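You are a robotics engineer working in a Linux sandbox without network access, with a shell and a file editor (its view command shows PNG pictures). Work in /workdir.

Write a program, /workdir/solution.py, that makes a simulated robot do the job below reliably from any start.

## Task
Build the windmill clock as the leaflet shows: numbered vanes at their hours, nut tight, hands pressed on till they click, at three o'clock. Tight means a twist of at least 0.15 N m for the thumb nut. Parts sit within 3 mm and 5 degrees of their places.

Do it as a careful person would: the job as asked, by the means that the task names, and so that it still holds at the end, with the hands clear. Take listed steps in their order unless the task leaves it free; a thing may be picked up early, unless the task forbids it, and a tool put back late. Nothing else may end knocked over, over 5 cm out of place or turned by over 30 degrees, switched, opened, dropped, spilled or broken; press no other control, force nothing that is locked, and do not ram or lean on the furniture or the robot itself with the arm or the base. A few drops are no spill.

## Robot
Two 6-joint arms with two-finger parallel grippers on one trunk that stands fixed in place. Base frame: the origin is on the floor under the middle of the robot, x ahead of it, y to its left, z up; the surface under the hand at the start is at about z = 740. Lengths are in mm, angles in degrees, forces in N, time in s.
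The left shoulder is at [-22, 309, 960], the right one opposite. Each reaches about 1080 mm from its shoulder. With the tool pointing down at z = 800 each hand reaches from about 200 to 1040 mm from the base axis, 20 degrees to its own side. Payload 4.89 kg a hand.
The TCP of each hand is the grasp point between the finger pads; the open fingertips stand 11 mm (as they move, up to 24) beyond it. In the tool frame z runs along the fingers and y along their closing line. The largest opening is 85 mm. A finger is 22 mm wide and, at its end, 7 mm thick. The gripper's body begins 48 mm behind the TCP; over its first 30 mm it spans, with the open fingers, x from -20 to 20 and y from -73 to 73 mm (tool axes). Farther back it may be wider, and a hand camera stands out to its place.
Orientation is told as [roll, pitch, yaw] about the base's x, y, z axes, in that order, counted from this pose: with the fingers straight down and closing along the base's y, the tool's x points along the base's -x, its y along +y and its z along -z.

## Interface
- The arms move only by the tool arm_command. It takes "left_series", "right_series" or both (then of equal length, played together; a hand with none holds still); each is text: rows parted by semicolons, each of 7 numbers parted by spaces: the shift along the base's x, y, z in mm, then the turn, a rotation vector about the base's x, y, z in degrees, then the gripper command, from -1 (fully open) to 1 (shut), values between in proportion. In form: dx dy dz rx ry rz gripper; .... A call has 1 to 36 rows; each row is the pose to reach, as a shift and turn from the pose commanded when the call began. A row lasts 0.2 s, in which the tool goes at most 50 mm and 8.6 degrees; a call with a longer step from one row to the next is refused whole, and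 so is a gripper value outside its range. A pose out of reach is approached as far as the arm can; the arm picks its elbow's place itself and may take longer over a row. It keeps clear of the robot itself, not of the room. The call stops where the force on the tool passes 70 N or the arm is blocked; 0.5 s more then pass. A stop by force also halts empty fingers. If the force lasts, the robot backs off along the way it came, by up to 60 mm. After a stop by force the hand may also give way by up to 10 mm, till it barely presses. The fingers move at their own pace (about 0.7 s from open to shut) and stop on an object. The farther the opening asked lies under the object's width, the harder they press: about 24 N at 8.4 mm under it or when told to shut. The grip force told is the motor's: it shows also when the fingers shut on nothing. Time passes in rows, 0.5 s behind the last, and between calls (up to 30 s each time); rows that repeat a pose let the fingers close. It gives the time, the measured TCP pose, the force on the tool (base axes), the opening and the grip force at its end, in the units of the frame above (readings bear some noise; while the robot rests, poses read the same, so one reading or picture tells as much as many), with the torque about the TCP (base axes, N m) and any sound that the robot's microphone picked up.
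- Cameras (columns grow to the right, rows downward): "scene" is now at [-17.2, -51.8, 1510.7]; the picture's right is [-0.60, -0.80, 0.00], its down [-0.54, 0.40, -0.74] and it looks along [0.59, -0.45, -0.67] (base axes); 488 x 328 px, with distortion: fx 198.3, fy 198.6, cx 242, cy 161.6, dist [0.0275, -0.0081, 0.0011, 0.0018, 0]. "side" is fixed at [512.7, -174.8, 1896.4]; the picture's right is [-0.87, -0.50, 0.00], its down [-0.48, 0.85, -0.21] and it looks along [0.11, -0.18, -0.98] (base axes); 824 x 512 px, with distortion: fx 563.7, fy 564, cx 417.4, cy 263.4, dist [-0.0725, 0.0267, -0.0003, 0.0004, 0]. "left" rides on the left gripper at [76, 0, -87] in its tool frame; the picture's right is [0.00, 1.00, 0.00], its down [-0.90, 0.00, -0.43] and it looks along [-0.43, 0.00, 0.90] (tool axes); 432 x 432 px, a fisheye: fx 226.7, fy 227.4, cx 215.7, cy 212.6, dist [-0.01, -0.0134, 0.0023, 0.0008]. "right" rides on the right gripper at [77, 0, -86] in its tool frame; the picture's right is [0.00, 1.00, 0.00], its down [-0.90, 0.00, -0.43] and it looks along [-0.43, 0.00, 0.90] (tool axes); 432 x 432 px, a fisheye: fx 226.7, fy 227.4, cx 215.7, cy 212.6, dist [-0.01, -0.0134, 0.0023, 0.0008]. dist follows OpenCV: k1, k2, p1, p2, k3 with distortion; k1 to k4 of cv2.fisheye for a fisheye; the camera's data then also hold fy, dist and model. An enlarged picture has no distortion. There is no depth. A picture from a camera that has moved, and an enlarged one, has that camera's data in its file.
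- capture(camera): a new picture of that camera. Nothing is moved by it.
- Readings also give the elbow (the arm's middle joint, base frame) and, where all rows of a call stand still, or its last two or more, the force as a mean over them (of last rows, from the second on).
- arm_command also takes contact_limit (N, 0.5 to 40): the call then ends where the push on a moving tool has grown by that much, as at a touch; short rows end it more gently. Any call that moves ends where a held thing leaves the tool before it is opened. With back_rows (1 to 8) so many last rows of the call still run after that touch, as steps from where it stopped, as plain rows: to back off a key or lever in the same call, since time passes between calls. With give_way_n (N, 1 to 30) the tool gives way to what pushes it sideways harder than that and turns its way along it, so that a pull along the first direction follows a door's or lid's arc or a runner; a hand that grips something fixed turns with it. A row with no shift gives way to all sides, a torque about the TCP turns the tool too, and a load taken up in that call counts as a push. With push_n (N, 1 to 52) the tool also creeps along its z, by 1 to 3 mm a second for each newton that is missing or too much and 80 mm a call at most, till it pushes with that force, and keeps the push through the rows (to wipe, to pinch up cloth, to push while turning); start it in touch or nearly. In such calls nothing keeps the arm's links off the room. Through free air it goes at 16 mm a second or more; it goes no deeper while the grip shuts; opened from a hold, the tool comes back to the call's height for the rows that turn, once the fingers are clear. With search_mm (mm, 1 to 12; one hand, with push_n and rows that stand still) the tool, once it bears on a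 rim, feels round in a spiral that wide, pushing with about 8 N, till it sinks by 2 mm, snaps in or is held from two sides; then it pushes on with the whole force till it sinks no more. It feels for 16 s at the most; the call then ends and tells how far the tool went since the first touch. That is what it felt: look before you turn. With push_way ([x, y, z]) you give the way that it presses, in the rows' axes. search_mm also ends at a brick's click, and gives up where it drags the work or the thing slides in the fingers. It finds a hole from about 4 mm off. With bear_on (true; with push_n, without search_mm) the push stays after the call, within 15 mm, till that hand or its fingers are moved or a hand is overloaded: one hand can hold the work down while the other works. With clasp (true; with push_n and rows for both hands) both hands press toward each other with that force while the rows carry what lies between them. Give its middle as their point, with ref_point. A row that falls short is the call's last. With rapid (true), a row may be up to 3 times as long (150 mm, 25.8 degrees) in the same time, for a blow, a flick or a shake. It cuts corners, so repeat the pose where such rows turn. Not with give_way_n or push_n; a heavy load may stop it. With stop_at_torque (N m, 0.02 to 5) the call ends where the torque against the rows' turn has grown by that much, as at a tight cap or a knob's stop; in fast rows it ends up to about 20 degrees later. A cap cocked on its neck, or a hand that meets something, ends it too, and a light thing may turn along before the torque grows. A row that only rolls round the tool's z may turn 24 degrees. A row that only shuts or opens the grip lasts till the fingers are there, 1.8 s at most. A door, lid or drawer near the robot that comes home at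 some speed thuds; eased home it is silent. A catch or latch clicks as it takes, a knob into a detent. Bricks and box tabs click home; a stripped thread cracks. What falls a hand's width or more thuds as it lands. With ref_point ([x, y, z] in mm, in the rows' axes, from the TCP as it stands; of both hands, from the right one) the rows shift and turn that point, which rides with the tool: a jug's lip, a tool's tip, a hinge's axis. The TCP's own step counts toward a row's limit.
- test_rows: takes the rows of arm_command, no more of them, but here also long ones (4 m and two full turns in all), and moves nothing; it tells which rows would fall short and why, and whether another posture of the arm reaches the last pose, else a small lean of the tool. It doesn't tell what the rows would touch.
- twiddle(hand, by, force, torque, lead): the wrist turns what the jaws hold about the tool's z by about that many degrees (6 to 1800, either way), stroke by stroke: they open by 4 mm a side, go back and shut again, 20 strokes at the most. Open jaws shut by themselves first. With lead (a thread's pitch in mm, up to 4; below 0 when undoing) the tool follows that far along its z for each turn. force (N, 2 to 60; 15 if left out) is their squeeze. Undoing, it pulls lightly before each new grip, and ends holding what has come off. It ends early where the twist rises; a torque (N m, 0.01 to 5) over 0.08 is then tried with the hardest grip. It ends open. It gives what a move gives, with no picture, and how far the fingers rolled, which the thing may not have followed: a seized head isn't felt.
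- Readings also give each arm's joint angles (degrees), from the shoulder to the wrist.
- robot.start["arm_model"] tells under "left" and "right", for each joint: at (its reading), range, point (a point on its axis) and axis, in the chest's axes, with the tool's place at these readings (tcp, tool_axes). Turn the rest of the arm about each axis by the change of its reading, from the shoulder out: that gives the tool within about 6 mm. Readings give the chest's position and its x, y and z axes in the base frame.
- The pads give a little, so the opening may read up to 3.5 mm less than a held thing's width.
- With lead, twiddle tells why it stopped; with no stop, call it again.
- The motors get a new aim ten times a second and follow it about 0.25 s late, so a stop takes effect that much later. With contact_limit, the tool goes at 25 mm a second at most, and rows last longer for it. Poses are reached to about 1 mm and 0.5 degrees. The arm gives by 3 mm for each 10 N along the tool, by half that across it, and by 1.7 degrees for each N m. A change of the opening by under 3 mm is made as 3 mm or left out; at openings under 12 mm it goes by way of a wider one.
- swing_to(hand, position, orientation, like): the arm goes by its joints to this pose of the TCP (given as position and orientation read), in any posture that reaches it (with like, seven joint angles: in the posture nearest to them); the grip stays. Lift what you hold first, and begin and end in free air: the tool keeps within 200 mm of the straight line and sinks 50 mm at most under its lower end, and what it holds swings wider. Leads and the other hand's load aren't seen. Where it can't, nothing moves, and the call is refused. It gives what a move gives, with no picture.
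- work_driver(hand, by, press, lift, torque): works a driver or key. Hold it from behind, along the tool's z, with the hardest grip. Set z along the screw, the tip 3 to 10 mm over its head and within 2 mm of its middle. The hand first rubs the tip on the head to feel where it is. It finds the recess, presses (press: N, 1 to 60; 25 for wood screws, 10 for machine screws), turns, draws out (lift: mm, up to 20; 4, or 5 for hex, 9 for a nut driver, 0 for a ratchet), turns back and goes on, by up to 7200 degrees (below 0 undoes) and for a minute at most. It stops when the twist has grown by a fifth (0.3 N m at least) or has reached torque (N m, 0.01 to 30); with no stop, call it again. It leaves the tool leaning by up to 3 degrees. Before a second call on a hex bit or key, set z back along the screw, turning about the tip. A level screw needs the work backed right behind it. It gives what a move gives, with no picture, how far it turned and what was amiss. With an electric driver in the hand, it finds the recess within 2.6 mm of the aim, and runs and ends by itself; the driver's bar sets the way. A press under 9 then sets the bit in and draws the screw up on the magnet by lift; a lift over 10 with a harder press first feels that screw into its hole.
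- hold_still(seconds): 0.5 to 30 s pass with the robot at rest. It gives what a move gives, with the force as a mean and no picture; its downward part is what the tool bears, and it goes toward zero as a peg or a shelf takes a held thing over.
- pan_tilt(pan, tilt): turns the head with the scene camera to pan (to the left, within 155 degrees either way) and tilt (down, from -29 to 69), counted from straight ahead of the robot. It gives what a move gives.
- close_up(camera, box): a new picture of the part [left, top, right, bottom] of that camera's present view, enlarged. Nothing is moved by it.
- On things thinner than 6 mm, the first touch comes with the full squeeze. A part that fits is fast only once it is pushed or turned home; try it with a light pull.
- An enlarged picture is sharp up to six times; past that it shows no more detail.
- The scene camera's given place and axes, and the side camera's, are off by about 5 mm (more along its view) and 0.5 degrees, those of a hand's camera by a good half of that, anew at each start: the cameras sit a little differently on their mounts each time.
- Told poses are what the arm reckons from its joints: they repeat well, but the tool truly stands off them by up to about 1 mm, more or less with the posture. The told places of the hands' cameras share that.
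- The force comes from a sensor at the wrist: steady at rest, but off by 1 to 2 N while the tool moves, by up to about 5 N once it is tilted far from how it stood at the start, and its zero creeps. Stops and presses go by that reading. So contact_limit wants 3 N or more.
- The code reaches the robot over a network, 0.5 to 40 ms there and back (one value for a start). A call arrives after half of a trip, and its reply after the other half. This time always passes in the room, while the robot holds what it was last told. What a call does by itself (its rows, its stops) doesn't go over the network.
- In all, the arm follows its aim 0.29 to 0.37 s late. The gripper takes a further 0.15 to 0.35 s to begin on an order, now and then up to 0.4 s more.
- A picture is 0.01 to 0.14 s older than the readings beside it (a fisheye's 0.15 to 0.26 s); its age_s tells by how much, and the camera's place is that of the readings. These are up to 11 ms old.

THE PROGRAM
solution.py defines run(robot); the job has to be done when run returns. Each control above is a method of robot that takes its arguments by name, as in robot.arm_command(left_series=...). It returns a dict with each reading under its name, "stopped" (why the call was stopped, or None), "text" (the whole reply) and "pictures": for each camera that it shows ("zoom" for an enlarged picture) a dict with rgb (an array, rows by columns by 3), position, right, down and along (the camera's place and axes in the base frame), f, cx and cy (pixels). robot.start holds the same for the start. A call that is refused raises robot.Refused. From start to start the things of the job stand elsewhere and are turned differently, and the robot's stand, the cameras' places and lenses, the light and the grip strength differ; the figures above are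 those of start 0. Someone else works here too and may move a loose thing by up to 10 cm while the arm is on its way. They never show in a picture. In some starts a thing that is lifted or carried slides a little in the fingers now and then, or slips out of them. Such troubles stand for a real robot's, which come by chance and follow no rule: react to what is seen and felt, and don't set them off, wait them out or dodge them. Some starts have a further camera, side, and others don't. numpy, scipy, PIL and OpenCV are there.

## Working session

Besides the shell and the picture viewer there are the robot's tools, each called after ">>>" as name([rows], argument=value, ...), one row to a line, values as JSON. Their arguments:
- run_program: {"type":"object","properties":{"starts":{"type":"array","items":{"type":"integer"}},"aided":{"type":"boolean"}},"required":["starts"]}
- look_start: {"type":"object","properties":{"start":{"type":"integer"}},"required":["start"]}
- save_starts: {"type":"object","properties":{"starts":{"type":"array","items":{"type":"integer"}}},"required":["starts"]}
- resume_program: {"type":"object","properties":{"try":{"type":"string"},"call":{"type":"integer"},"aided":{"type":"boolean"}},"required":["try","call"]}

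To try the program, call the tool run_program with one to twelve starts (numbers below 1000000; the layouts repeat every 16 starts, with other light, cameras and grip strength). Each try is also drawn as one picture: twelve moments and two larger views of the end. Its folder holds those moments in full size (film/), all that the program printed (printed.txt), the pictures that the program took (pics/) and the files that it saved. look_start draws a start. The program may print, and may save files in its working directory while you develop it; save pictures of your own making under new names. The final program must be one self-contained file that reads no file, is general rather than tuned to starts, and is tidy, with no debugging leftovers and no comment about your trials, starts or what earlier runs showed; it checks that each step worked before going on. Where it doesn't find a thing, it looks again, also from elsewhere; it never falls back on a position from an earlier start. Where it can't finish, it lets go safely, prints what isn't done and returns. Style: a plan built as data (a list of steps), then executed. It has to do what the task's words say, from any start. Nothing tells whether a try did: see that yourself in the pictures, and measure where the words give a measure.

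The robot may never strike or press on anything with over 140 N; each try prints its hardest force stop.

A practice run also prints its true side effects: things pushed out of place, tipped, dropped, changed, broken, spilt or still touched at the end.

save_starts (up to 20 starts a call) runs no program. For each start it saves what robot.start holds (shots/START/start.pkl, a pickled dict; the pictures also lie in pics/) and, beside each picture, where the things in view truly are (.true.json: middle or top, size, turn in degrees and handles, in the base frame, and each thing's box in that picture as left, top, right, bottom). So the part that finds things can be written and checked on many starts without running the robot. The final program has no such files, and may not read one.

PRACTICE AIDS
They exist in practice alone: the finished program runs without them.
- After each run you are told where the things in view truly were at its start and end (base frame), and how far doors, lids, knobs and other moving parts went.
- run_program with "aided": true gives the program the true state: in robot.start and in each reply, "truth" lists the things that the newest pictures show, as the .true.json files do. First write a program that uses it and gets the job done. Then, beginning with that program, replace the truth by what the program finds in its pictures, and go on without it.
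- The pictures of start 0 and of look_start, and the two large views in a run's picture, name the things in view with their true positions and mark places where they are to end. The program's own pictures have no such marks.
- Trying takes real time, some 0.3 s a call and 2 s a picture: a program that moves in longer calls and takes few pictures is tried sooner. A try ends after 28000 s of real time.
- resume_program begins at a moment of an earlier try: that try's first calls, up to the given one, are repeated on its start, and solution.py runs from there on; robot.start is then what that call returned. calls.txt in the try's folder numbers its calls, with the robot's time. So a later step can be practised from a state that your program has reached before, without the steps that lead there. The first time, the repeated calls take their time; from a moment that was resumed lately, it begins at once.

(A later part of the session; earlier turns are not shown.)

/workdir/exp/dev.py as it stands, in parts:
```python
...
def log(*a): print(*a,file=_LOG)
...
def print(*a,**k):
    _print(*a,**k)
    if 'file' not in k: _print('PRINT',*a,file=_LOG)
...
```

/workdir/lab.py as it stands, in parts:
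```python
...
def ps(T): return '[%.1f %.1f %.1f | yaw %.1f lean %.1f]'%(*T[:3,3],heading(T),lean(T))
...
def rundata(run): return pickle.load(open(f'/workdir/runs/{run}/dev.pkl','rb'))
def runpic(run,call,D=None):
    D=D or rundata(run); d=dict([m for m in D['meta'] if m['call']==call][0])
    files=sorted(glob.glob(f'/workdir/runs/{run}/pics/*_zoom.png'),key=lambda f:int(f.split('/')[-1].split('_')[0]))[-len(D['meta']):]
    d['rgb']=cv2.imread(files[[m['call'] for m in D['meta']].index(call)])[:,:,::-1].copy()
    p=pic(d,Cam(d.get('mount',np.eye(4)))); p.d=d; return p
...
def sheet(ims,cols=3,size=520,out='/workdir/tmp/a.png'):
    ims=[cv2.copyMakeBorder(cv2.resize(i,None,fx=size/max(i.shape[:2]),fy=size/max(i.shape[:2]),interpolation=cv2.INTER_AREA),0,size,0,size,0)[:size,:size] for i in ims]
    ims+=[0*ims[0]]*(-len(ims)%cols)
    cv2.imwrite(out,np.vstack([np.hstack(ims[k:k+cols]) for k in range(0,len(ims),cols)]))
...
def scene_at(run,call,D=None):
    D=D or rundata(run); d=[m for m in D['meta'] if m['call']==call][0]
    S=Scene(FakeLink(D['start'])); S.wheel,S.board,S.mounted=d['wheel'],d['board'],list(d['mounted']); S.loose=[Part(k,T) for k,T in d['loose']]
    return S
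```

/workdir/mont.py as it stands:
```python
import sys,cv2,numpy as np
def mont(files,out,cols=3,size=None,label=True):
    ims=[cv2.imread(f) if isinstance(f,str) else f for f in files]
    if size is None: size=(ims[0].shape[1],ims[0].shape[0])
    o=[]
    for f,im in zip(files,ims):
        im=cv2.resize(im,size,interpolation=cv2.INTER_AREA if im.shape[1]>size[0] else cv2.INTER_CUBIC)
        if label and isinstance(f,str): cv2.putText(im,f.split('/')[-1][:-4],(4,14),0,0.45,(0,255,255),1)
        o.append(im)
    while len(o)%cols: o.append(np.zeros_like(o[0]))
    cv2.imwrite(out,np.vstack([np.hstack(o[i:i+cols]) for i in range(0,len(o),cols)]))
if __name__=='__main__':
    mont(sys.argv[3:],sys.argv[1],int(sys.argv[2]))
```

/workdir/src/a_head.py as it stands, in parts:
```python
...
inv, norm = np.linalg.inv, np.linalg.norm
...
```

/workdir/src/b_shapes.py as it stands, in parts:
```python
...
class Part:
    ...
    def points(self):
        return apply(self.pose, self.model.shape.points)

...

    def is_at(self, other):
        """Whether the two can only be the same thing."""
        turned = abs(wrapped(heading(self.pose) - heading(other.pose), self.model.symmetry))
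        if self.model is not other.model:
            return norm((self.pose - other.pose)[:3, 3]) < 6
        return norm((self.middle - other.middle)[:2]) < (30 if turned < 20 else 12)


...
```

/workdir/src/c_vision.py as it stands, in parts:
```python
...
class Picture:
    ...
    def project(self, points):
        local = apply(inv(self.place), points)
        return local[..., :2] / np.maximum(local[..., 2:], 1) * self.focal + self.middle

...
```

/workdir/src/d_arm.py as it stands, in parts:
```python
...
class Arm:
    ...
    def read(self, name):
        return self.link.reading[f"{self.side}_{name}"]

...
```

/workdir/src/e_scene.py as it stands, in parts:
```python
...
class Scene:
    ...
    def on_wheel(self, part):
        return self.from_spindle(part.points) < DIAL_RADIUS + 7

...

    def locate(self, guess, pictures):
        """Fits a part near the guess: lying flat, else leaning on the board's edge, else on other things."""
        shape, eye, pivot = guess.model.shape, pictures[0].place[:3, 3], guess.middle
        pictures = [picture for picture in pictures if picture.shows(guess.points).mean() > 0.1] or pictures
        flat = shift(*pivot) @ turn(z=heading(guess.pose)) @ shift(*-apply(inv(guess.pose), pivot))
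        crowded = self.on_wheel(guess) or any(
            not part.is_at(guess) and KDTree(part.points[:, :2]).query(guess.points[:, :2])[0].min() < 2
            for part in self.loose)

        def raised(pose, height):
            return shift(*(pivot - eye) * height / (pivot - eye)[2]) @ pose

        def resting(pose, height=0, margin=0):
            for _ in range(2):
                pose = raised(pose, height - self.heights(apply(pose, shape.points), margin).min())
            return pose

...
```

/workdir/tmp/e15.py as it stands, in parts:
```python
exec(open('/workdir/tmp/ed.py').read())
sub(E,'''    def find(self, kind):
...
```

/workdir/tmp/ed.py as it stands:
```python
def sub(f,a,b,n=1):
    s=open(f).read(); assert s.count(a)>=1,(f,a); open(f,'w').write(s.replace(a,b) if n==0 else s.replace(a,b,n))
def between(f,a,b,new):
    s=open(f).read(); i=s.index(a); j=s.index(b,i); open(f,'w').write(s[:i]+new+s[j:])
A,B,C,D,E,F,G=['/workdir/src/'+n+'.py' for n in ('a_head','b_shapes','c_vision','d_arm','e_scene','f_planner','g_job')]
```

```bash
cd /workdir; grep -h "out of reach" runs/047_*/log.txt | cut -c1-200 | sort | uniq -c | head; cat > tmp/lg.sh <<'EOF'
#!/bin/bash
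# lg.sh run from to
sed -n "/^STEP $2 /,/^STEP $3 /p" runs/$1/log.txt | grep -v "pic \|fit track_board\|view<\|park<" | sed 's/np.float64//g; s/stopped in row//; s/; the commanded.*//; s/the force on the tool changed by as much as was asked//; s/ cpu .*//' | cut -c1-${4:-200}
EOF
chmod +x tmp/lg.sh; tmp/lg.sh 047_start169 3 4 190 | head -150
```

```text
      1    text: left hand out of reach, approached as far as the arm can: row 10 (row 10: the arm would meet the other arm; short by 5.0 mm and 9.0 degrees)
STEP 3 set vane (VI at 6) call 77
  == choose (('VI', 6), '[750.5 -246.3 748.9 | yaw 179.9 lean 0.0]', 'right', '[15.0 -0.0 23.7 | yaw -0.0 lean 0.0]', 0.0, 40, 56, np.True_)
#79 t148/332 arm_ r approach<take  (735.6 -246.6 817.8) (0.0 0.1 0.0) w 55.9 F (0.0 -0.1 0.6) Mz 0.01  
  == examine ('VI', '[750.2 -246.7 748.7 | yaw 179.9 lean 0.0]', (0.9), '(-0.3 -0.5 -0.2 -0.0 0.0 0.0)')
#82 t151/335 arm_ r take<bring  (735.2 -246.5 796.0) (0.0 0.1 0.0) w 55.9 F (0.1 0.1 0.7) Mz 0.01  
#83 t152/337 arm_ r take<bring {'contact_limit': 7} (735.3 -246.6 772.2) (0.0 0.1 0.0) w 55.9 F (0.1 -0.3 0.3) Mz 0.0  
#84 t154/339 arm_ r set_opening<take  (735.3 -246.6 772.5) (0.0 0.1 0.0) w 39.7 F (0.2 -0.4 0.5) Mz 0.0  
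#85 t156/343 arm_ r carry<bring  (715.9 -123.2 810.9) (-0.3 -0.1 0.4) w 0.0 F (0.1 -0.4 0.5) Mz 0.0  STOP  7 (right hand): the held thing left the tool
PRINT set vane (VI at 6): the VI slipped out of the fingers
#86 t158/344 arm_ r set_opening<let_go  (715.9 -122.9 810.7) (-0.2 0.0 0.4) w 48.9 F (0.4 -0.5 0.3) Mz -0.01  
#87 t159/346 arm_ r let_go<free_hand  (715.8 -122.9 855.9) (-0.2 -0.1 0.4) w 48.9 F (0.3 -0.4 0.2) Mz -0.01  
  == find_wheel [799.0 33.6 748.7 | yaw 0.5 lean 0.0]
     fit track_wheel 1962 0.68 [799.5 33.9 748.7 | yaw 0.5 lean 0.0] (0.4 0.3 0.0 0.0 -0.0 0.0)
  == amiss []
STEP 3 set vane (VI at 6) call 94
  == survey (((-31.569524158389708), (-159.2804635528958), 0), [('IX', '[750.0 383.1 748.7 | yaw 0.1 lean 0.0]', (0.97)), ('plain', '[910.1 251.9 748.7 | yaw 0.2 lean 0.0]', (0.91)), ('nut',
  == choose (('VI', 6), '[739.7 -180.7 748.7 | yaw 175.2 lean 0.0]', 'right', '[15.0 -0.0 23.7 | yaw -0.0 lean 0.0]', 0.0, 40, 56, np.True_)
#101 t192/413 arm_ r approach<take  (724.9 -179.2 817.3) (-0.1 0.1 -5.0) w 55.6 F (0.6 -0.8 0.4) Mz 0.0  
  == examine ('VI', '[743.3 -181.2 748.9 | yaw 175.2 lean 0.3]', (0.71), '(3.5 -0.5 0.2 0.3 0.1 -0.0)')
  == choose (('VI', 6), '[743.3 -181.2 748.9 | yaw 175.2 lean 0.3]', 'right', '[15.0 -0.0 23.7 | yaw -0.0 lean 0.0]', 0.0, 40, 56, np.True_)
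#104 t196/418 arm_ r approach<take  (728.5 -180.4 817.4) (0.4 0.3 -4.9) w 55.9 F (0.3 -0.4 0.4) Mz 0.01  
  == examine ('VI', '[743.4 -181.0 748.9 | yaw 175.2 lean 0.6]', (0.71), '(0.1 0.2 0.0 0.2 -0.0 -0.0)')
#107 t198/422 arm_ r take<bring  (728.7 -180.3 796.9) (0.4 0.3 -4.9) w 55.9 F (-0.2 -0.5 0.5) Mz 0.02  
#108 t200/424 arm_ r take<bring {'contact_limit': 7} (728.6 -180.3 772.9) (0.4 0.3 -4.9) w 55.9 F (0.0 -0.3 0.4) Mz 0.01  
#109 t202/429 arm_ r set_opening<take  (728.7 -180.2 772.9) (0.5 0.3 -4.9) w 38.1 F (0.1 -0.3 1.8) Mz 0.01  
#110 t205/433 arm_ r carry<bring  (692.9 33.1 810.6) (0.0 0.3 0.1) w 38.1 F (0.1 -0.6 0.1) Mz 0.01  
     fit measure_load 264 0.26 [705.0 33.8 786.7 | yaw 179.4 lean 0.1] (-2.7 0.6 0.0 -0.0 0.0 -0.8)
     fit track_wheel 1962 0.61 [799.3 33.5 748.7 | yaw 0.5 lean 0.0] (-0.2 -0.3 -0.0 0.0 -0.0 -0.0)
#113 t207/439 arm_ r line_up<bring  (697.2 32.2 802.2) (2.5 0.5 0.2) w 38.1 F (0.0 -0.1 0.6) Mz 0.02  
     fit measure_load 264 0.81 [707.1 32.9 786.7 | yaw -179.5 lean 0.2] (0.1 0.1 0.0 0.0 -0.0 0.1)
     fit track_wheel 1962 0.60 [799.2 33.6 748.7 | yaw 0.5 lean 0.0] (-0.0 0.1 -0.0 -0.0 -0.0 0.1)
#116 t210/446 arm_ r settle<set_vane {'contact_limit': 9} (697.3 32.2 792.3) (2.5 0.5 0.2) w 38.1 F (0.3 0.0 1.3) Mz 0.01  STOP  8 (right hand): 
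#117 t212/451 arm_ r settle<set_vane {'contact_limit': 9} (697.3 32.2 792.3) (2.5 0.5 0.2) w 38.1 F (0.2 -0.3 2.3) Mz 0.02  STOP  4 (right hand): 
#118 t213/456 arm_ r settle<set_vane {'contact_limit': 9} (697.3 32.2 792.3) (2.5 0.5 0.1) w 38.1 F (0.3 -0.5 1.7) Mz 0.02  STOP  4 (right hand): 
#119 t214/458 arm_ r settle<set_vane  (697.0 32.4 802.0) (2.5 0.5 0.1) w 38.1 F (0.6 -0.8 -0.2) Mz 0.0  
     fit measure_load 264 0.83 [706.8 32.8 786.2 | yaw -179.6 lean 0.2] (0.0 -0.2 0.0 0.0 0.0 -0.1)
     fit track_wheel 1962 0.60 [799.3 33.6 748.7 | yaw 0.5 lean 0.0] (0.0 -0.0 -0.0 -0.0 -0.0 -0.0)
#122 t217/465 arm_ r settle<set_vane {'contact_limit': 9} (697.5 32.6 792.4) (2.5 0.5 0.1) w 38.1 F (0.6 -0.1 2.0) Mz 0.03  STOP  7 (right hand): 
#123 t219/470 arm_ r settle<set_vane {'contact_limit': 9} (697.5 32.6 792.4) (2.5 0.5 0.1) w 38.1 F (0.6 0.2 2.5) Mz 0.03  STOP  4 (right hand): 
#124 t220/476 arm_ r settle<set_vane {'contact_limit': 9} (697.4 32.7 792.4) (2.3 0.4 0.1) w 38.1 F (1.0 0.1 1.3) Mz 0.02  STOP  4 (right hand): 
#125 t221/478 arm_ r settle<set_vane  (697.3 32.5 801.9) (2.8 0.5 0.1) w 38.1 F (0.0 0.1 -0.5) Mz -0.01  
     fit measure_load 264 0.81 [707.2 33.0 786.2 | yaw -179.6 lean 0.1] (-0.0 -0.0 0.0 0.0 0.0 -0.0)
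     fit track_wheel 1962 0.61 [799.2 33.8 748.7 | yaw 0.5 lean 0.0] (-0.0 0.2 -0.0 -0.0 -0.0 0.0)
#128 t224/488 arm_ r settle<set_vane {'contact_limit': 9} (697.5 32.4 792.3) (2.8 0.4 0.1) w 38.1 F (0.1 0.2 1.2) Mz 0.02  STOP  7 (right hand): 
#129 t226/494 arm_ r settle<set_vane {'contact_limit': 9} (697.4 32.4 792.3) (2.7 0.4 0.1) w 38.1 F (0.1 -0.2 2.3) Mz 0.02  STOP  4 (right hand): 
#130 t227/500 arm_ r settle<set_vane {'contact_limit': 9} (697.4 32.4 792.3) (2.7 0.4 0.1) w 38.1 F (-0.1 -0.2 2.2) Mz 0.02  STOP  4 (right hand): 
#131 t228/503 arm_ r settle<set_vane  (697.5 32.1 802.0) (2.8 0.5 0.1) w 38.1 F (0.2 -0.4 -0.3) Mz -0.01  
     fit measure_load 264 0.82 [707.2 33.1 786.3 | yaw -179.6 lean 0.1] (-0.1 0.5 -0.0 0.0 -0.0 -0.0)
     fit track_wheel 1962 0.61 [799.2 33.8 748.7 | yaw 0.5 lean 0.0] (-0.0 -0.0 -0.0 -0.0 -0.0 -0.0)
PRINT set vane (VI at 6): the VI does not go down on its place
  == free_spot [755.3 -165.1 748.7 | yaw -30.0 lean 0.0]
#134 t235/515 arm_ r carry<set_down  (764.2 -170.3 789.3) (0.1 0.7 149.6) w 38.1 F (-0.3 -0.1 0.1) Mz 0.0  
#135 t236/519 arm_ r set_down<free_hand {'contact_limit': 4} (764.0 -170.1 780.5) (0.1 0.6 149.5) w 38.1 F (-0.1 -0.4 0.7) Mz 0.02  STOP  5 (right hand): 
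#136 t238/522 arm_ r set_opening<let_go  (764.0 -170.1 780.5) (0.1 0.6 149.5) w 47.2 F (-0.3 -0.5 0.6) Mz 0.02  
#137 t239/523 arm_ r let_go<set_down  (763.6 -169.2 825.3) (0.1 0.6 149.5) w 47.2 F (-0.1 0.1 -0.1) Mz 0.0  
  == find_wheel [799.5 34.0 748.7 | yaw 0.3 lean 0.0]
     fit track_wheel 1962 0.69 [799.5 34.1 748.7 | yaw 0.5 lean 0.0] (0.0 0.1 0.0 0.0 -0.0 0.1)
  == amiss []
STEP 3 set vane (VI at 6) call 144
  == choose (('VI', 6), '[755.3 -165.1 748.7 | yaw -30.0 lean 0.0]', 'right', '[15.0 -0.0 23.7 | yaw -0.0 lean 0.0]', 0.0, 40, 56, np.True_)
#145 t254/543 arm_ r approach<take  (769.3 -164.1 876.5) (-1.0 0.3 142.6) w 56.4 F (0.0 -0.2 0.2) Mz 0.0  
#146 t256/545 arm_ r approach<take  (768.1 -172.2 817.3) (0.1 0.0 150.1) w 56.4 F (0.0 -0.7 0.3) Mz 0.0  
  == examine ('VI', '[754.3 -163.6 749.1 | yaw -32.2 lean 0.9]', (0.7), '(-1.0 1.5 0.4 0.8 -0.4 -2.1)')
#149 t259/550 arm_ r take<bring  (766.6 -172.4 796.7) (-0.7 0.1 148.1) w 56.4 F (-0.4 -0.5 0.3) Mz 0.01  
#150 t261/553 arm_ r take<bring {'contact_limit': 7} (766.9 -172.2 777.5) (-0.6 0.1 148.1) w 56.4 F (0.2 -0.2 1.3) Mz 0.01  STOP  6 (right hand): 
#151 t261/556 arm_ r set_opening<take  (766.9 -172.2 777.5) (-0.6 0.1 148.1) w 56.4 F (0.1 -0.3 1.1) Mz 0.01  
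#152 t262/558 arm_ r take<bring  (767.1 -172.7 817.2) (-0.7 0.1 148.1) w 56.4 F (0.3 -0.1 0.2) Mz 0.0  
PRINT set vane (VI at 6): the fingers did not get hold of the VI
  == find_wheel [799.3 34.1 748.7 | yaw 0.4 lean 0.0]
     fit track_wheel 1962 0.68 [799.6 33.7 748.7 | yaw 0.5 lean 0.0] (0.4 -0.4 0.0 0.0 -0.0 0.1)
  == amiss []
STEP 3 set vane (VI at 6) call 159
  == survey (((-24.296526319747475), (-198.57282594126215), 0), [('IX', '[750.0 383.1 748.7 | yaw 0.1 lean 0.0]', (0.97)), ('plain', '[910.1 251.9 748.7 | yaw 0.2 lean 0.0]', (0.91)), ('VI',
  == choose (('VI', 6), '[760.3 -165.0 751.6 | yaw -32.4 lean 7.6]', 'right', '[15.0 0.0 23.7 | yaw 180.0 lean 0.0]', 0.0, 40, 56, np.True_)
#166 t299/609 arm_ r approach<take  (766.8 -179.3 820.1) (7.5 -1.9 -31.9) w 56.4 F (0.0 -0.5 0.9) Mz 0.03  
  == examine ('VI', '[761.6 -165.8 752.9 | yaw -32.7 lean 10.0]', (0.76), '(1.3 -0.8 1.3 1.4 -2.1 -0.2)')
#169 t302/612 arm_ r take<bring  (768.3 -179.5 800.2) (10.0 -2.6 -32.4) w 56.4 F (0.0 -0.6 0.8) Mz 0.03  
#170 t303/614 arm_ r take<bring {'contact_limit': 7} (771.1 -177.0 782.9) (9.9 -2.6 -32.4) w 56.4 F (0.7 -0.2 1.7) Mz 0.03  STOP  6 (right hand): 
#171 t304/617 arm_ r set_opening<take  (771.0 -177.1 782.9) (10.0 -2.6 -32.4) w 56.4 F (0.6 -0.2 1.7) Mz 0.03  
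#172 t305/618 arm_ r take<bring  (766.3 -181.0 820.5) (10.0 -2.6 -32.4) w 56.4 F (0.0 -0.6 0.7) Mz 0.01  
PRINT set vane (VI at 6): the fingers did not get hold of the VI
  == find_wheel [799.0 33.7 748.7 | yaw 0.5 lean 0.0]
     fit track_wheel 1962 0.68 [799.5 33.9 748.7 | yaw 0.5 lean 0.0] (0.6 0.1 0.0 0.0 -0.0 -0.0)
  == amiss []
STEP 3 set vane (VI at 6) call 179
  == survey (((-22.26400182654041), (-200.70291921954367), 0), [('IX', '[750.0 383.1 748.7 | yaw 0.1 lean 0.0]', (0.97)), ('plain', '[910.1 251.9 748.7 | yaw 0.2 lean 0.0]', (0.91)), ('VI', 
  == choose (('VI', 6), '[760.4 -165.0 751.4 | yaw -32.4 lean 7.6]', 'right', '[24.0 -0.0 23.3 | yaw -0.0 lean 0.0]', 2.25, 42, 58, np.True_)
#186 t340/668 arm_ r approach<take  (775.1 -184.1 819.3) (-7.1 2.0 147.9) w 59.1 F (-0.5 -0.7 0.7) Mz 0.02  
  == examine ('VI', '[754.7 -162.3 748.9 | yaw -32.2 lean 0.4]', (0.71), '(-5.7 2.7 -2.4 -5.6 5.6 0.1)')
  == choose (('VI', 6), '[754.7 -162.3 748.9 | yaw -32.2 lean 0.4]', 'right', '[6.0 0.0 24.0 | yaw 180.0 lean 0.0]', 2.25, 37, 53, np.True_)
#189 t347/674 arm_ r approach<take  (763.3 -167.6 872.9) (1.0 -0.3 -1.9) w 53.2 F (0.1 0.4 -0.1) Mz 0.01  
#190 t349/676 arm_ r approach<take  (761.1 -164.6 817.5) (0.1 0.4 -31.7) w 53.2 F (0.2 -0.5 -0.1) Mz 0.01  
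  == examine ('VI', '[758.1 -165.6 753.8 | yaw -32.0 lean 5.1]', (0.75), '(3.5 -3.3 4.9 -2.0 -4.9 0.2)')
  == choose (('VI', 6), '[758.1 -165.6 753.8 | yaw -32.0 lean 5.1]', 'right', '[6.0 0.0 24.0 | yaw 180.0 lean 0.0]', 2.25, 37, 53, np.True_)
#193 t352/681 arm_ r approach<take  (758.1 -165.3 823.3) (0.6 -4.8 -31.7) w 53.2 F (-0.2 -0.3 0.6) Mz 0.01  
  == examine ('VI', '[757.6 -165.4 754.6 | yaw -32.2 lean 5.5]', (0.78), '(-0.5 0.1 0.8 4.8 9.5 -0.2)')
  == choose (('VI', 6), '[757.6 -165.4 754.6 | yaw -32.2 lean 5.5]', 'right', '[24.0 -0.0 23.3 | yaw -0.0 lean 0.0]', 2.25, 42, 58, np.True_)
#196 t358/687 arm_ r approach<take  (780.4 -177.8 873.6) (2.6 -3.0 118.1) w 58.3 F (-0.1 -0.3 0.2) Mz -0.01  
#197 t360/689 arm_ r approach<take  (784.7 -180.9 819.6) (0.7 -5.2 148.0) w 58.3 F (0.5 0.0 0.1) Mz 0.02  
  == examine ('VI', '[752.6 -162.4 749.0 | yaw -32.2 lean 0.3]', (0.7), '(-5.0 3.0 -5.6 -2.7 -4.6 0.0)')
  == choose (('VI', 6), '[752.6 -162.4 749.0 | yaw -32.2 lean 0.3]', 'right', '[6.0 0.0 24.0 | yaw 180.0 lean 0.0]', 2.25, 37, 53, np.True_)
#200 t367/695 arm_ r approach<take  (764.4 -168.1 873.3) (0.7 1.8 5.7) w 53.2 F (0.1 0.3 0.5) Mz 0.01  
#201 t369/697 arm_ r approach<take  (758.9 -165.2 817.1) (0.0 0.6 -31.8) w 53.2 F (-0.1 -0.7 0.9) Mz 0.0  
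  == examine ('VI', '[758.0 -165.7 753.6 | yaw -32.1 lean 5.4]', (0.74), '(5.4 -3.3 4.6 -1.9 -5.2 0.1)')
  == choose (('VI', 6), '[758.0 -165.7 753.6 | yaw -32.1 lean 5.4]', 'right', '[6.0 0.0 24.0 | yaw 180.0 lean 0.0]', 2.25, 37, 53, np.True_)
#204 t372/701 arm_ r approach<take  (757.7 -165.9 822.9) (1.1 -5.1 -31.8) w 53.2 F (-0.1 -0.4 0.2) Mz 0.02  
  == examine ('VI', '[758.0 -165.7 754.1 | yaw -32.2 lean 5.2]', (0.78), '(0.0 0.1 0.5 4.9 9.3 -0.1)')
PRINT set vane (VI at 6): the VI is not seen well enough to be grasped
  == find_wheel [799.1 34.0 748.7 | yaw 0.5 lean 0.0]
     fit track_wheel 1962 0.69 [799.4 33.8 748.7 | yaw 0.5 lean 0.0] (0.3 -0.1 0.0 0.0 -0.0 -0.0)
  == amiss []
STEP 3 set vane (VI at 6) call 213
  == choose (('VI', 6), '[758.0 -165.7 754.1 | yaw -32.2 lean 5.2]', 'right', '[6.0 0.0 24.0 | yaw 180.0 lean 0.0]', 2.25, 37, 53, np.True_)
#214 t384/718 arm_ r approach<take  (769.3 -172.1 822.3) (0.5 5.6 -31.9) w 53.2 F (0.4 0.3 1.0) Mz 0.01  
  == examine ('VI', '[760.9 -167.3 749.4 | yaw -32.2 lean 1.2]', (0.73), '(2.8 -1.7 -4.7 -1.6 -4.9 -0.1)')
  == choose (('VI', 6), '[760.9 -167.3 749.4 | yaw -32.2 lean 1.2]', 'right', '[24.0 -0.0 23.3 | yaw -0.0 lean 0.0]', 2.25, 42, 58, np.True_)
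#217 t391/725 arm_ r approach<take  (778.9 -179.1 873.3) (0.1 -1.2 110.9) w 58.3 F (-0.2 -0.1 0.5) Mz 0.01  
#218 t393/727 arm_ r approach<take  (781.6 -181.1 817.3) (-0.8 0.2 148.1) w 58.3 F (0.1 0.2 0.9) Mz 0.02  
  == examine ('VI', '[753.6 -162.7 749.0 | yaw -32.2 lean 0.6]', (0.69), '(-7.3 4.7 -0.4 -0.6 0.3 -0.0)')
  == choose (('VI', 6), '[753.6 -162.7 749.0 | yaw -32.2 lean 0.6]', 'right', '[6.0 0.0 24.0 | yaw 180.0 lean 0.0]', 2.25, 37, 53, np.True_)
#221 t400/736 arm_ r approach<take  (764.2 -168.8 873.3) (0.7 -0.2 5.3) w 53.2 F (-0.2 0.1 -0.1) Mz 0.0  
#222 t402/738 arm_ r approach<take  (759.3 -166.1 817.3) (0.8 0.3 -31.8) w 53.2 F (-0.2 -0.5 0.4) Mz 0.01  
  == examine ('VI', '[758.6 -165.6 753.5 | yaw -32.2 lean 4.6]', (0.75), '(5.0 -3.0 4.5 -1.7 -4.2 0.0)')
  == choose (('VI', 6), '[758.6 -165.6 753.5 | yaw -32.2 lean 4.6]', 'right', '[6.0 0.0 24.0 | yaw 180.0 lean 0.0]', 2.25, 37, 53, np.True_)
#225 t405/743 arm_ r approach<take  (758.5 -167.1 822.0) (1.7 -3.9 -31.8) w 53.2 F (-0.5 -0.6 0.4) Mz 0.02  
  == examine ('VI', '[758.9 -166.6 755.7 | yaw -32.2 lean 6.7]', (0.73), '(0.3 -1.0 2.2 -3.5 -0.3 -0.3)')
  == choose (('VI', 6), '[758.9 -166.6 755.7 | yaw -32.2 lean 6.7]', 'right', '[6.0 0.0 24.0 | yaw 180.0 lean 0.0]', 2.25, 37, 53, np.True_)
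#228 t408/748 arm_ r approach<take  (758.9 -163.9 824.4) (-0.8 -6.2 -32.1) w 53.2 F (-0.8 -0.5 0.4) Mz 0.02  
  == examine ('VI', '[759.1 -167.0 753.3 | yaw -32.3 lean 4.3]', (0.73), '(0.2 -0.4 -2.3 4.7 9.0 -0.1)')
  == choose (('VI', 6), '[759.1 -167.0 753.3 | yaw -32.3 lean 4.3]', 'right', '[24.0 0.0 23.3 | yaw 180.0 lean 0.0]', 2.25, 42, 58, np.True_)
#231 t412/752 arm_ r approach<take  (785.3 -179.7 819.2) (-2.0 4.2 -32.0) w 58.3 F (0.1 -0.2 0.4) Mz 0.01  
  == examine ('VI', '[759.0 -167.6 752.9 | yaw -32.2 lean 6.5]', (0.76), '(-0.0 -0.6 -0.4 -4.5 0.5 0.3)')
PRINT set vane (VI at 6): the VI is not seen well enough to be grasped
  == find_wheel [798.9 33.7 748.7 | yaw 0.5 lean 0.0]
     fit track_wheel 1962 0.69 [799.4 33.8 748.7 | yaw 0.5 lean 0.0] (0.5 0.1 0.0 0.0 -0.0 -0.0)
  == amiss []
STEP 3 set vane (VI at 6) call 240
  == choose (('VI', 6), '[759.0 -167.6 752.9 | yaw -32.2 lean 6.5]', 'right', '[15.0 0.0 23.7 | yaw 180.0 lean 0.0]', 0.0, 40, 56, np.True_)
#241 t425/770 arm_ r approach<take  (778.2 -170.6 820.3) (-5.9 2.1 -32.0) w 55.1 F (0.2 -0.4 -0.1) Mz 0.0  
  == examine ('VI', '[758.4 -167.7 754.5 | yaw -32.3 lean 9.2]', (0.78), '(-0.6 -0.1 1.5 -2.0 1.8 -0.0)')
#244 t427/774 arm_ r take<bring  (777.3 -170.1 800.4) (-8.7 2.6 -32.0) w 55.1 F (-0.4 0.1 0.2) Mz 0.01  
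#245 t429/775 arm_ r take<bring {'contact_limit': 7} (774.9 -172.8 777.0) (-8.7 2.6 -32.0) w 55.1 F (0.1 -0.2 0.2) Mz 0.0  
#246 t431/778 arm_ r set_opening<take  (774.9 -172.7 777.2) (-8.6 2.6 -32.0) w 40.8 F (0.0 0.0 0.3) Mz -0.01  
#247 t435/783 arm_ r carry<bring  (718.7 -33.8 810.5) (2.8 1.7 112.6) w 40.8 F (0.0 -0.4 0.2) Mz -0.02  
#248 t438/786 arm_ r carry<bring  (692.4 31.9 809.9) (0.5 0.7 -179.0) w 40.8 F (0.1 -0.4 0.4) Mz 0.0  
     fit measure_load 264 0.65 [710.6 32.8 786.1 | yaw -177.9 lean 0.4] (2.4 -0.1 0.0 0.0 0.0 1.4)
     fit track_wheel 1962 0.69 [799.5 33.5 748.7 | yaw 0.4 lean 0.0] (0.1 -0.3 -0.0 0.0 0.0 -0.0)
#251 t440/789 arm_ r line_up<bring  (689.8 31.4 805.5) (-5.3 3.5 179.1) w 40.8 F (-0.4 -0.5 0.1) Mz 0.02  
     fit measure_load 264 0.78 [708.6 32.9 786.3 | yaw -179.7 lean 0.6] (0.1 0.0 0.0 0.0 0.0 -0.2)
     fit track_wheel 1962 0.70 [799.6 33.6 748.7 | yaw 0.4 lean 0.0] (0.1 0.1 -0.0 0.0 0.0 -0.0)
```

```bash
cd /workdir && cat > tmp/v1.py <<'EOF'
from lab import *
R='047_start169'; D=rundata(R)
ims=[]
for c in (106,115,148,192,195,243):
    p=runpic(R,c,D); ims+= [p.rgb[:,:,::-1].copy()]
sheet(ims,3,520)
EOF
python3 < tmp/v1.py
```

```text
(no output)
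```

View /workdir/tmp/a.png

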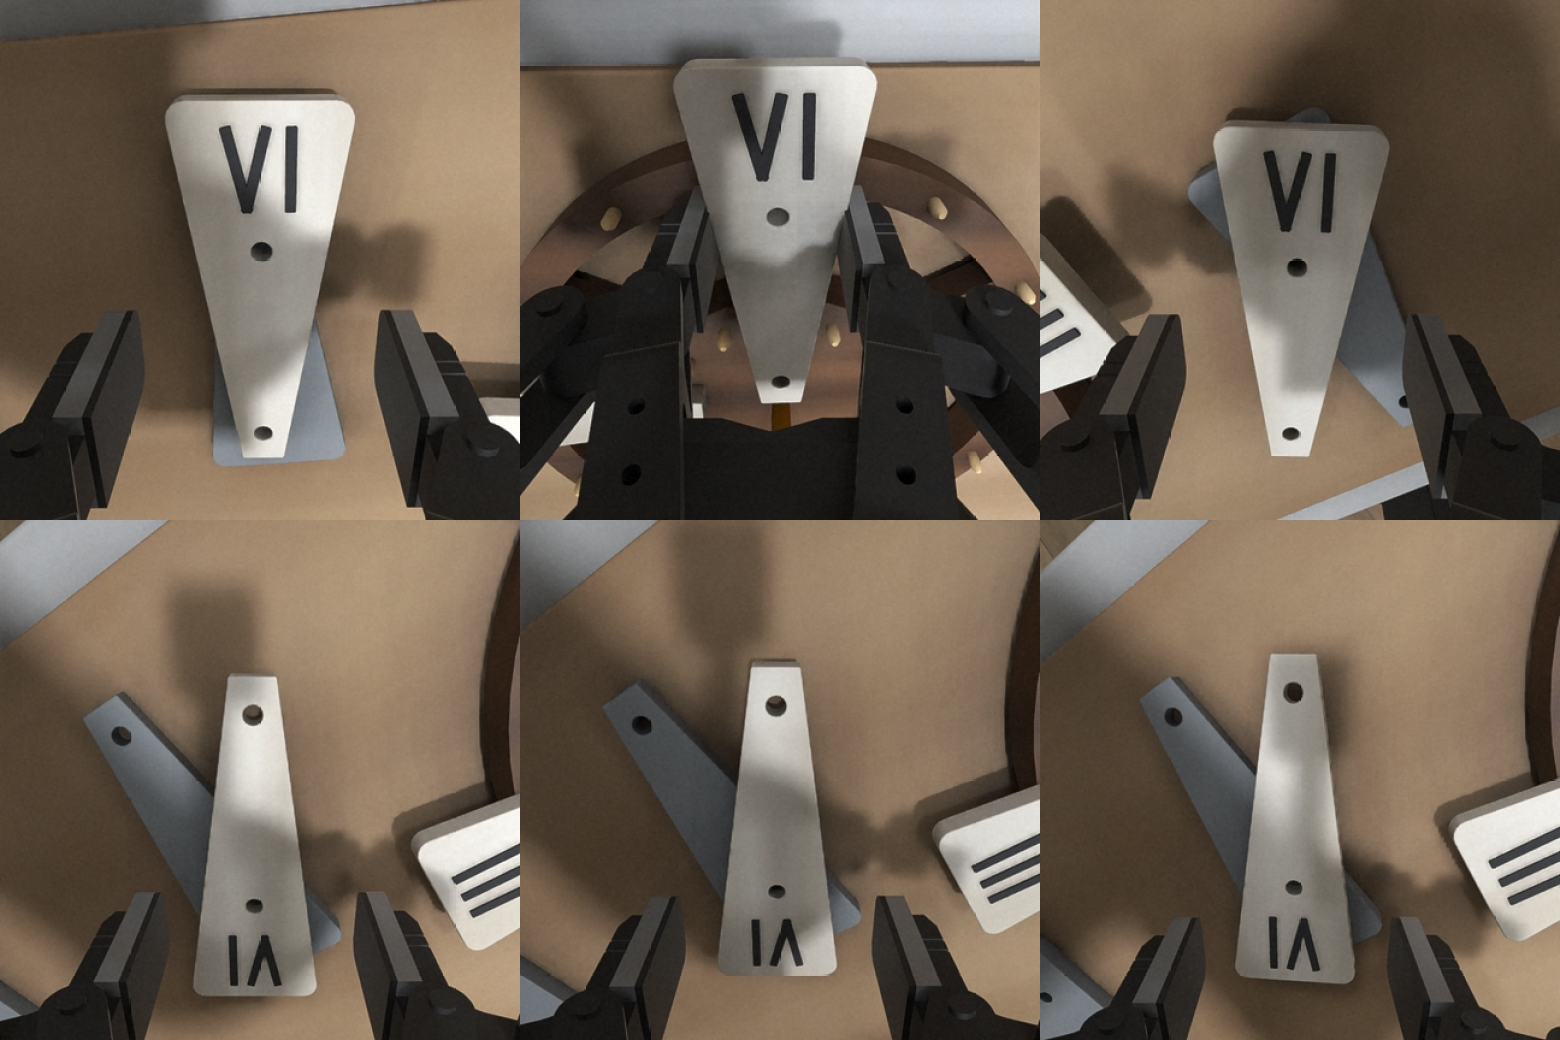

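```bash
cd /workdir && cat > tmp/e16.py <<'EOF'
exec(open('/workdir/tmp/ed.py').read())
sub(B,'''    def is_at(self, other):''','''    def touches(self, other):
        """Whether the outlines of two different things meet, seen from above."""
        return not self.is_at(other) and KDTree(other.points[:, :2]).query(self.points[:, :2])[0].min() < 2

    def is_at(self, other):''')
sub(E,'def locate(self, guess, pictures):','def locate(self, guess, pictures, crowded=False):')
sub(E,'''        crowded = self.on_wheel(guess) or any(
            not part.is_at(guess) and KDTree(part.points[:, :2]).query(guess.points[:, :2])[0].min() < 2
            for part in self.loose)
''','''        crowded = crowded or self.on_wheel(guess) or any(map(guess.touches, self.loose))
''')
EOF
python3 tmp/e16.py; nproc; cat > tmp/q12.py <<'EOF'
from lab import *
import os
from multiprocessing import Pool
def one(R):
    D=rundata(R); out=[]
    for m in D['meta']:
        if not m['tag'].startswith('examine'): continue
        S=scene_at(R,m['call'],D); p=runpic(R,m['call'],D)
        g=min(S.loose,key=lambda q:norm((p.project(q.points).min(0)+p.project(q.points).max(0))/2-np.array(p.rgb.shape[1::-1])/2))
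        a=S.locate(g,[p])
        if a.score<0.8:
            b=S.locate(a,[p],True)
            out.append('%s #%d %s %.2f %s -> %.2f %s %s'%(R,m['call'],g.kind,a.score,ps(a.pose),b.score,ps(b.pose),'<<<' if b.score>a.score+0.02 else ''))
    return out
if True:
    Rs=[R for R in sorted(os.listdir('runs')) if R.startswith(('044','045','047'))]
    import multiprocessing as mp
    with mp.get_context('fork').Pool(4) as P:
        for o in P.imap(one,Rs):
            for l in o: print(l)
EOF
cp tmp/q12.py /workdir/q12_tmp.py; time OMP_NUM_THREADS=1 python3 q12_tmp.py > tmp/q12.txt; rm q12_tmp.py; wc -l tmp/q12.txt; grep '<<<' tmp/q12.txt
```

```text
2
187 tmp/q12.txt
044_start128 #82 plain 0.05 [438.2 -552.2 749.9 | yaw -44.0 lean 0.0] -> 0.09 [425.1 -538.6 799.2 | yaw -45.6 lean 11.9] <<<
044_start139 #426 minute hand 0.44 [793.8 -482.8 752.0 | yaw -9.3 lean 17.4] -> 0.63 [798.9 -483.8 740.3 | yaw -9.2 lean 0.0] <<<
044_start139 #432 minute hand 0.63 [798.4 -482.2 743.2 | yaw -9.7 lean 1.1] -> 0.67 [797.9 -480.4 746.4 | yaw -10.5 lean 2.5] <<<
045_start144 #218 plain 0.67 [1016.0 -149.5 744.5 | yaw -53.0 lean 11.4] -> 0.77 [1015.4 -149.1 745.2 | yaw -53.0 lean 11.8] <<<
047_start160 #56 III 0.73 [844.8 -353.0 754.3 | yaw 96.1 lean 11.3] -> 0.78 [844.4 -354.3 758.0 | yaw 96.1 lean 11.3] <<<
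047_start160 #60 III 0.71 [845.2 -359.2 750.1 | yaw 95.9 lean 0.7] -> 0.90 [842.9 -354.4 758.3 | yaw 95.9 lean 0.7] <<<
047_start160 #64 III 0.66 [842.4 -356.8 752.0 | yaw 95.9 lean 4.5] -> 0.89 [842.6 -354.6 758.2 | yaw 96.0 lean 0.1] <<<
047_start160 #67 III 0.71 [843.2 -352.5 752.7 | yaw 95.9 lean 4.2] -> 0.90 [842.7 -354.7 758.4 | yaw 96.0 lean 0.2] <<<
047_start160 #70 III 0.73 [843.6 -352.8 753.5 | yaw 95.9 lean 5.9] -> 0.92 [842.7 -354.7 758.4 | yaw 96.0 lean 0.2] <<<
047_start165 #194 plain 0.62 [686.2 483.1 747.1 | yaw 83.5 lean 12.2] -> 0.73 [688.4 482.6 749.0 | yaw 83.7 lean 8.4] <<<
047_start167 #67 III 0.05 [907.3 267.1 749.9 | yaw 179.7 lean 0.0] -> 0.11 [877.8 269.9 814.1 | yaw 178.7 lean 15.0] <<<
047_start169 #103 VI 0.71 [743.3 -181.2 748.9 | yaw 175.2 lean 0.3] -> 0.91 [738.1 -180.6 757.7 | yaw 175.2 lean 0.4] <<<
047_start169 #106 VI 0.71 [743.4 -181.0 748.9 | yaw 175.2 lean 0.6] -> 0.91 [738.3 -180.5 757.5 | yaw 175.2 lean 0.6] <<<
047_start169 #148 VI 0.70 [754.3 -163.6 749.1 | yaw -32.2 lean 0.9] -> 0.91 [758.8 -166.5 758.0 | yaw -32.2 lean 0.2] <<<
047_start169 #168 VI 0.76 [761.6 -165.8 752.9 | yaw -32.7 lean 10.0] -> 0.86 [759.0 -165.9 756.5 | yaw -32.4 lean 2.6] <<<
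047_start169 #188 VI 0.71 [754.7 -162.3 748.9 | yaw -32.2 lean 0.4] -> 0.91 [758.8 -166.3 757.8 | yaw -32.2 lean 0.4] <<<
047_start169 #192 VI 0.75 [758.1 -165.6 753.8 | yaw -32.0 lean 5.1] -> 0.89 [758.8 -165.9 757.4 | yaw -32.1 lean 0.1] <<<
047_start169 #195 VI 0.78 [757.6 -165.4 754.6 | yaw -32.2 lean 5.5] -> 0.89 [758.6 -165.8 757.7 | yaw -32.2 lean 0.5] <<<
047_start169 #199 VI 0.70 [752.6 -162.4 749.0 | yaw -32.2 lean 0.3] -> 0.90 [758.7 -166.2 757.7 | yaw -32.2 lean 0.4] <<<
047_start169 #203 VI 0.74 [758.0 -165.7 753.6 | yaw -32.1 lean 5.4] -> 0.89 [758.5 -166.0 757.6 | yaw -32.2 lean 0.3] <<<
047_start169 #206 VI 0.78 [758.0 -165.7 754.1 | yaw -32.2 lean 5.2] -> 0.89 [758.5 -166.1 757.6 | yaw -32.2 lean 0.9] <<<
047_start169 #216 VI 0.73 [760.9 -167.3 749.4 | yaw -32.2 lean 1.2] -> 0.92 [758.5 -166.0 757.1 | yaw -32.2 lean 0.3] <<<
047_start169 #220 VI 0.44 [755.6 -164.2 749.8 | yaw -32.1 lean 1.2] -> 0.90 [758.8 -166.3 757.9 | yaw -32.2 lean 0.2] <<<
047_start169 #224 VI 0.75 [758.6 -165.6 753.5 | yaw -32.2 lean 4.6] -> 0.89 [758.5 -165.6 757.8 | yaw -32.1 lean 0.7] <<<
047_start169 #227 VI 0.73 [758.9 -166.6 755.7 | yaw -32.2 lean 6.7] -> 0.89 [758.2 -166.1 757.8 | yaw -32.2 lean 0.6] <<<
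047_start169 #230 VI 0.73 [759.1 -167.0 753.3 | yaw -32.3 lean 4.3] -> 0.89 [758.7 -166.3 757.5 | yaw -32.2 lean 0.5] <<<
047_start169 #233 VI 0.76 [759.0 -167.6 752.9 | yaw -32.2 lean 6.5] -> 0.93 [758.7 -166.0 757.5 | yaw -32.1 lean 0.4] <<<
047_start169 #243 VI 0.78 [758.4 -167.7 754.5 | yaw -32.3 lean 9.2] -> 0.87 [758.3 -166.3 757.0 | yaw -32.0 lean 2.6] <<<
047_start169 #388 plain 0.64 [760.6 -187.2 749.0 | yaw 150.0 lean 0.5] -> 0.83 [756.4 -184.7 757.2 | yaw 150.0 lean 0.5] <<<
047_start169 #391 plain 0.63 [761.3 -187.4 748.9 | yaw 150.0 lean 0.3] -> 0.82 [756.5 -184.7 757.3 | yaw 150.0 lean 0.1] <<<
real	1m39.282s
user	3m14.242s
sys	0m0.524s
```

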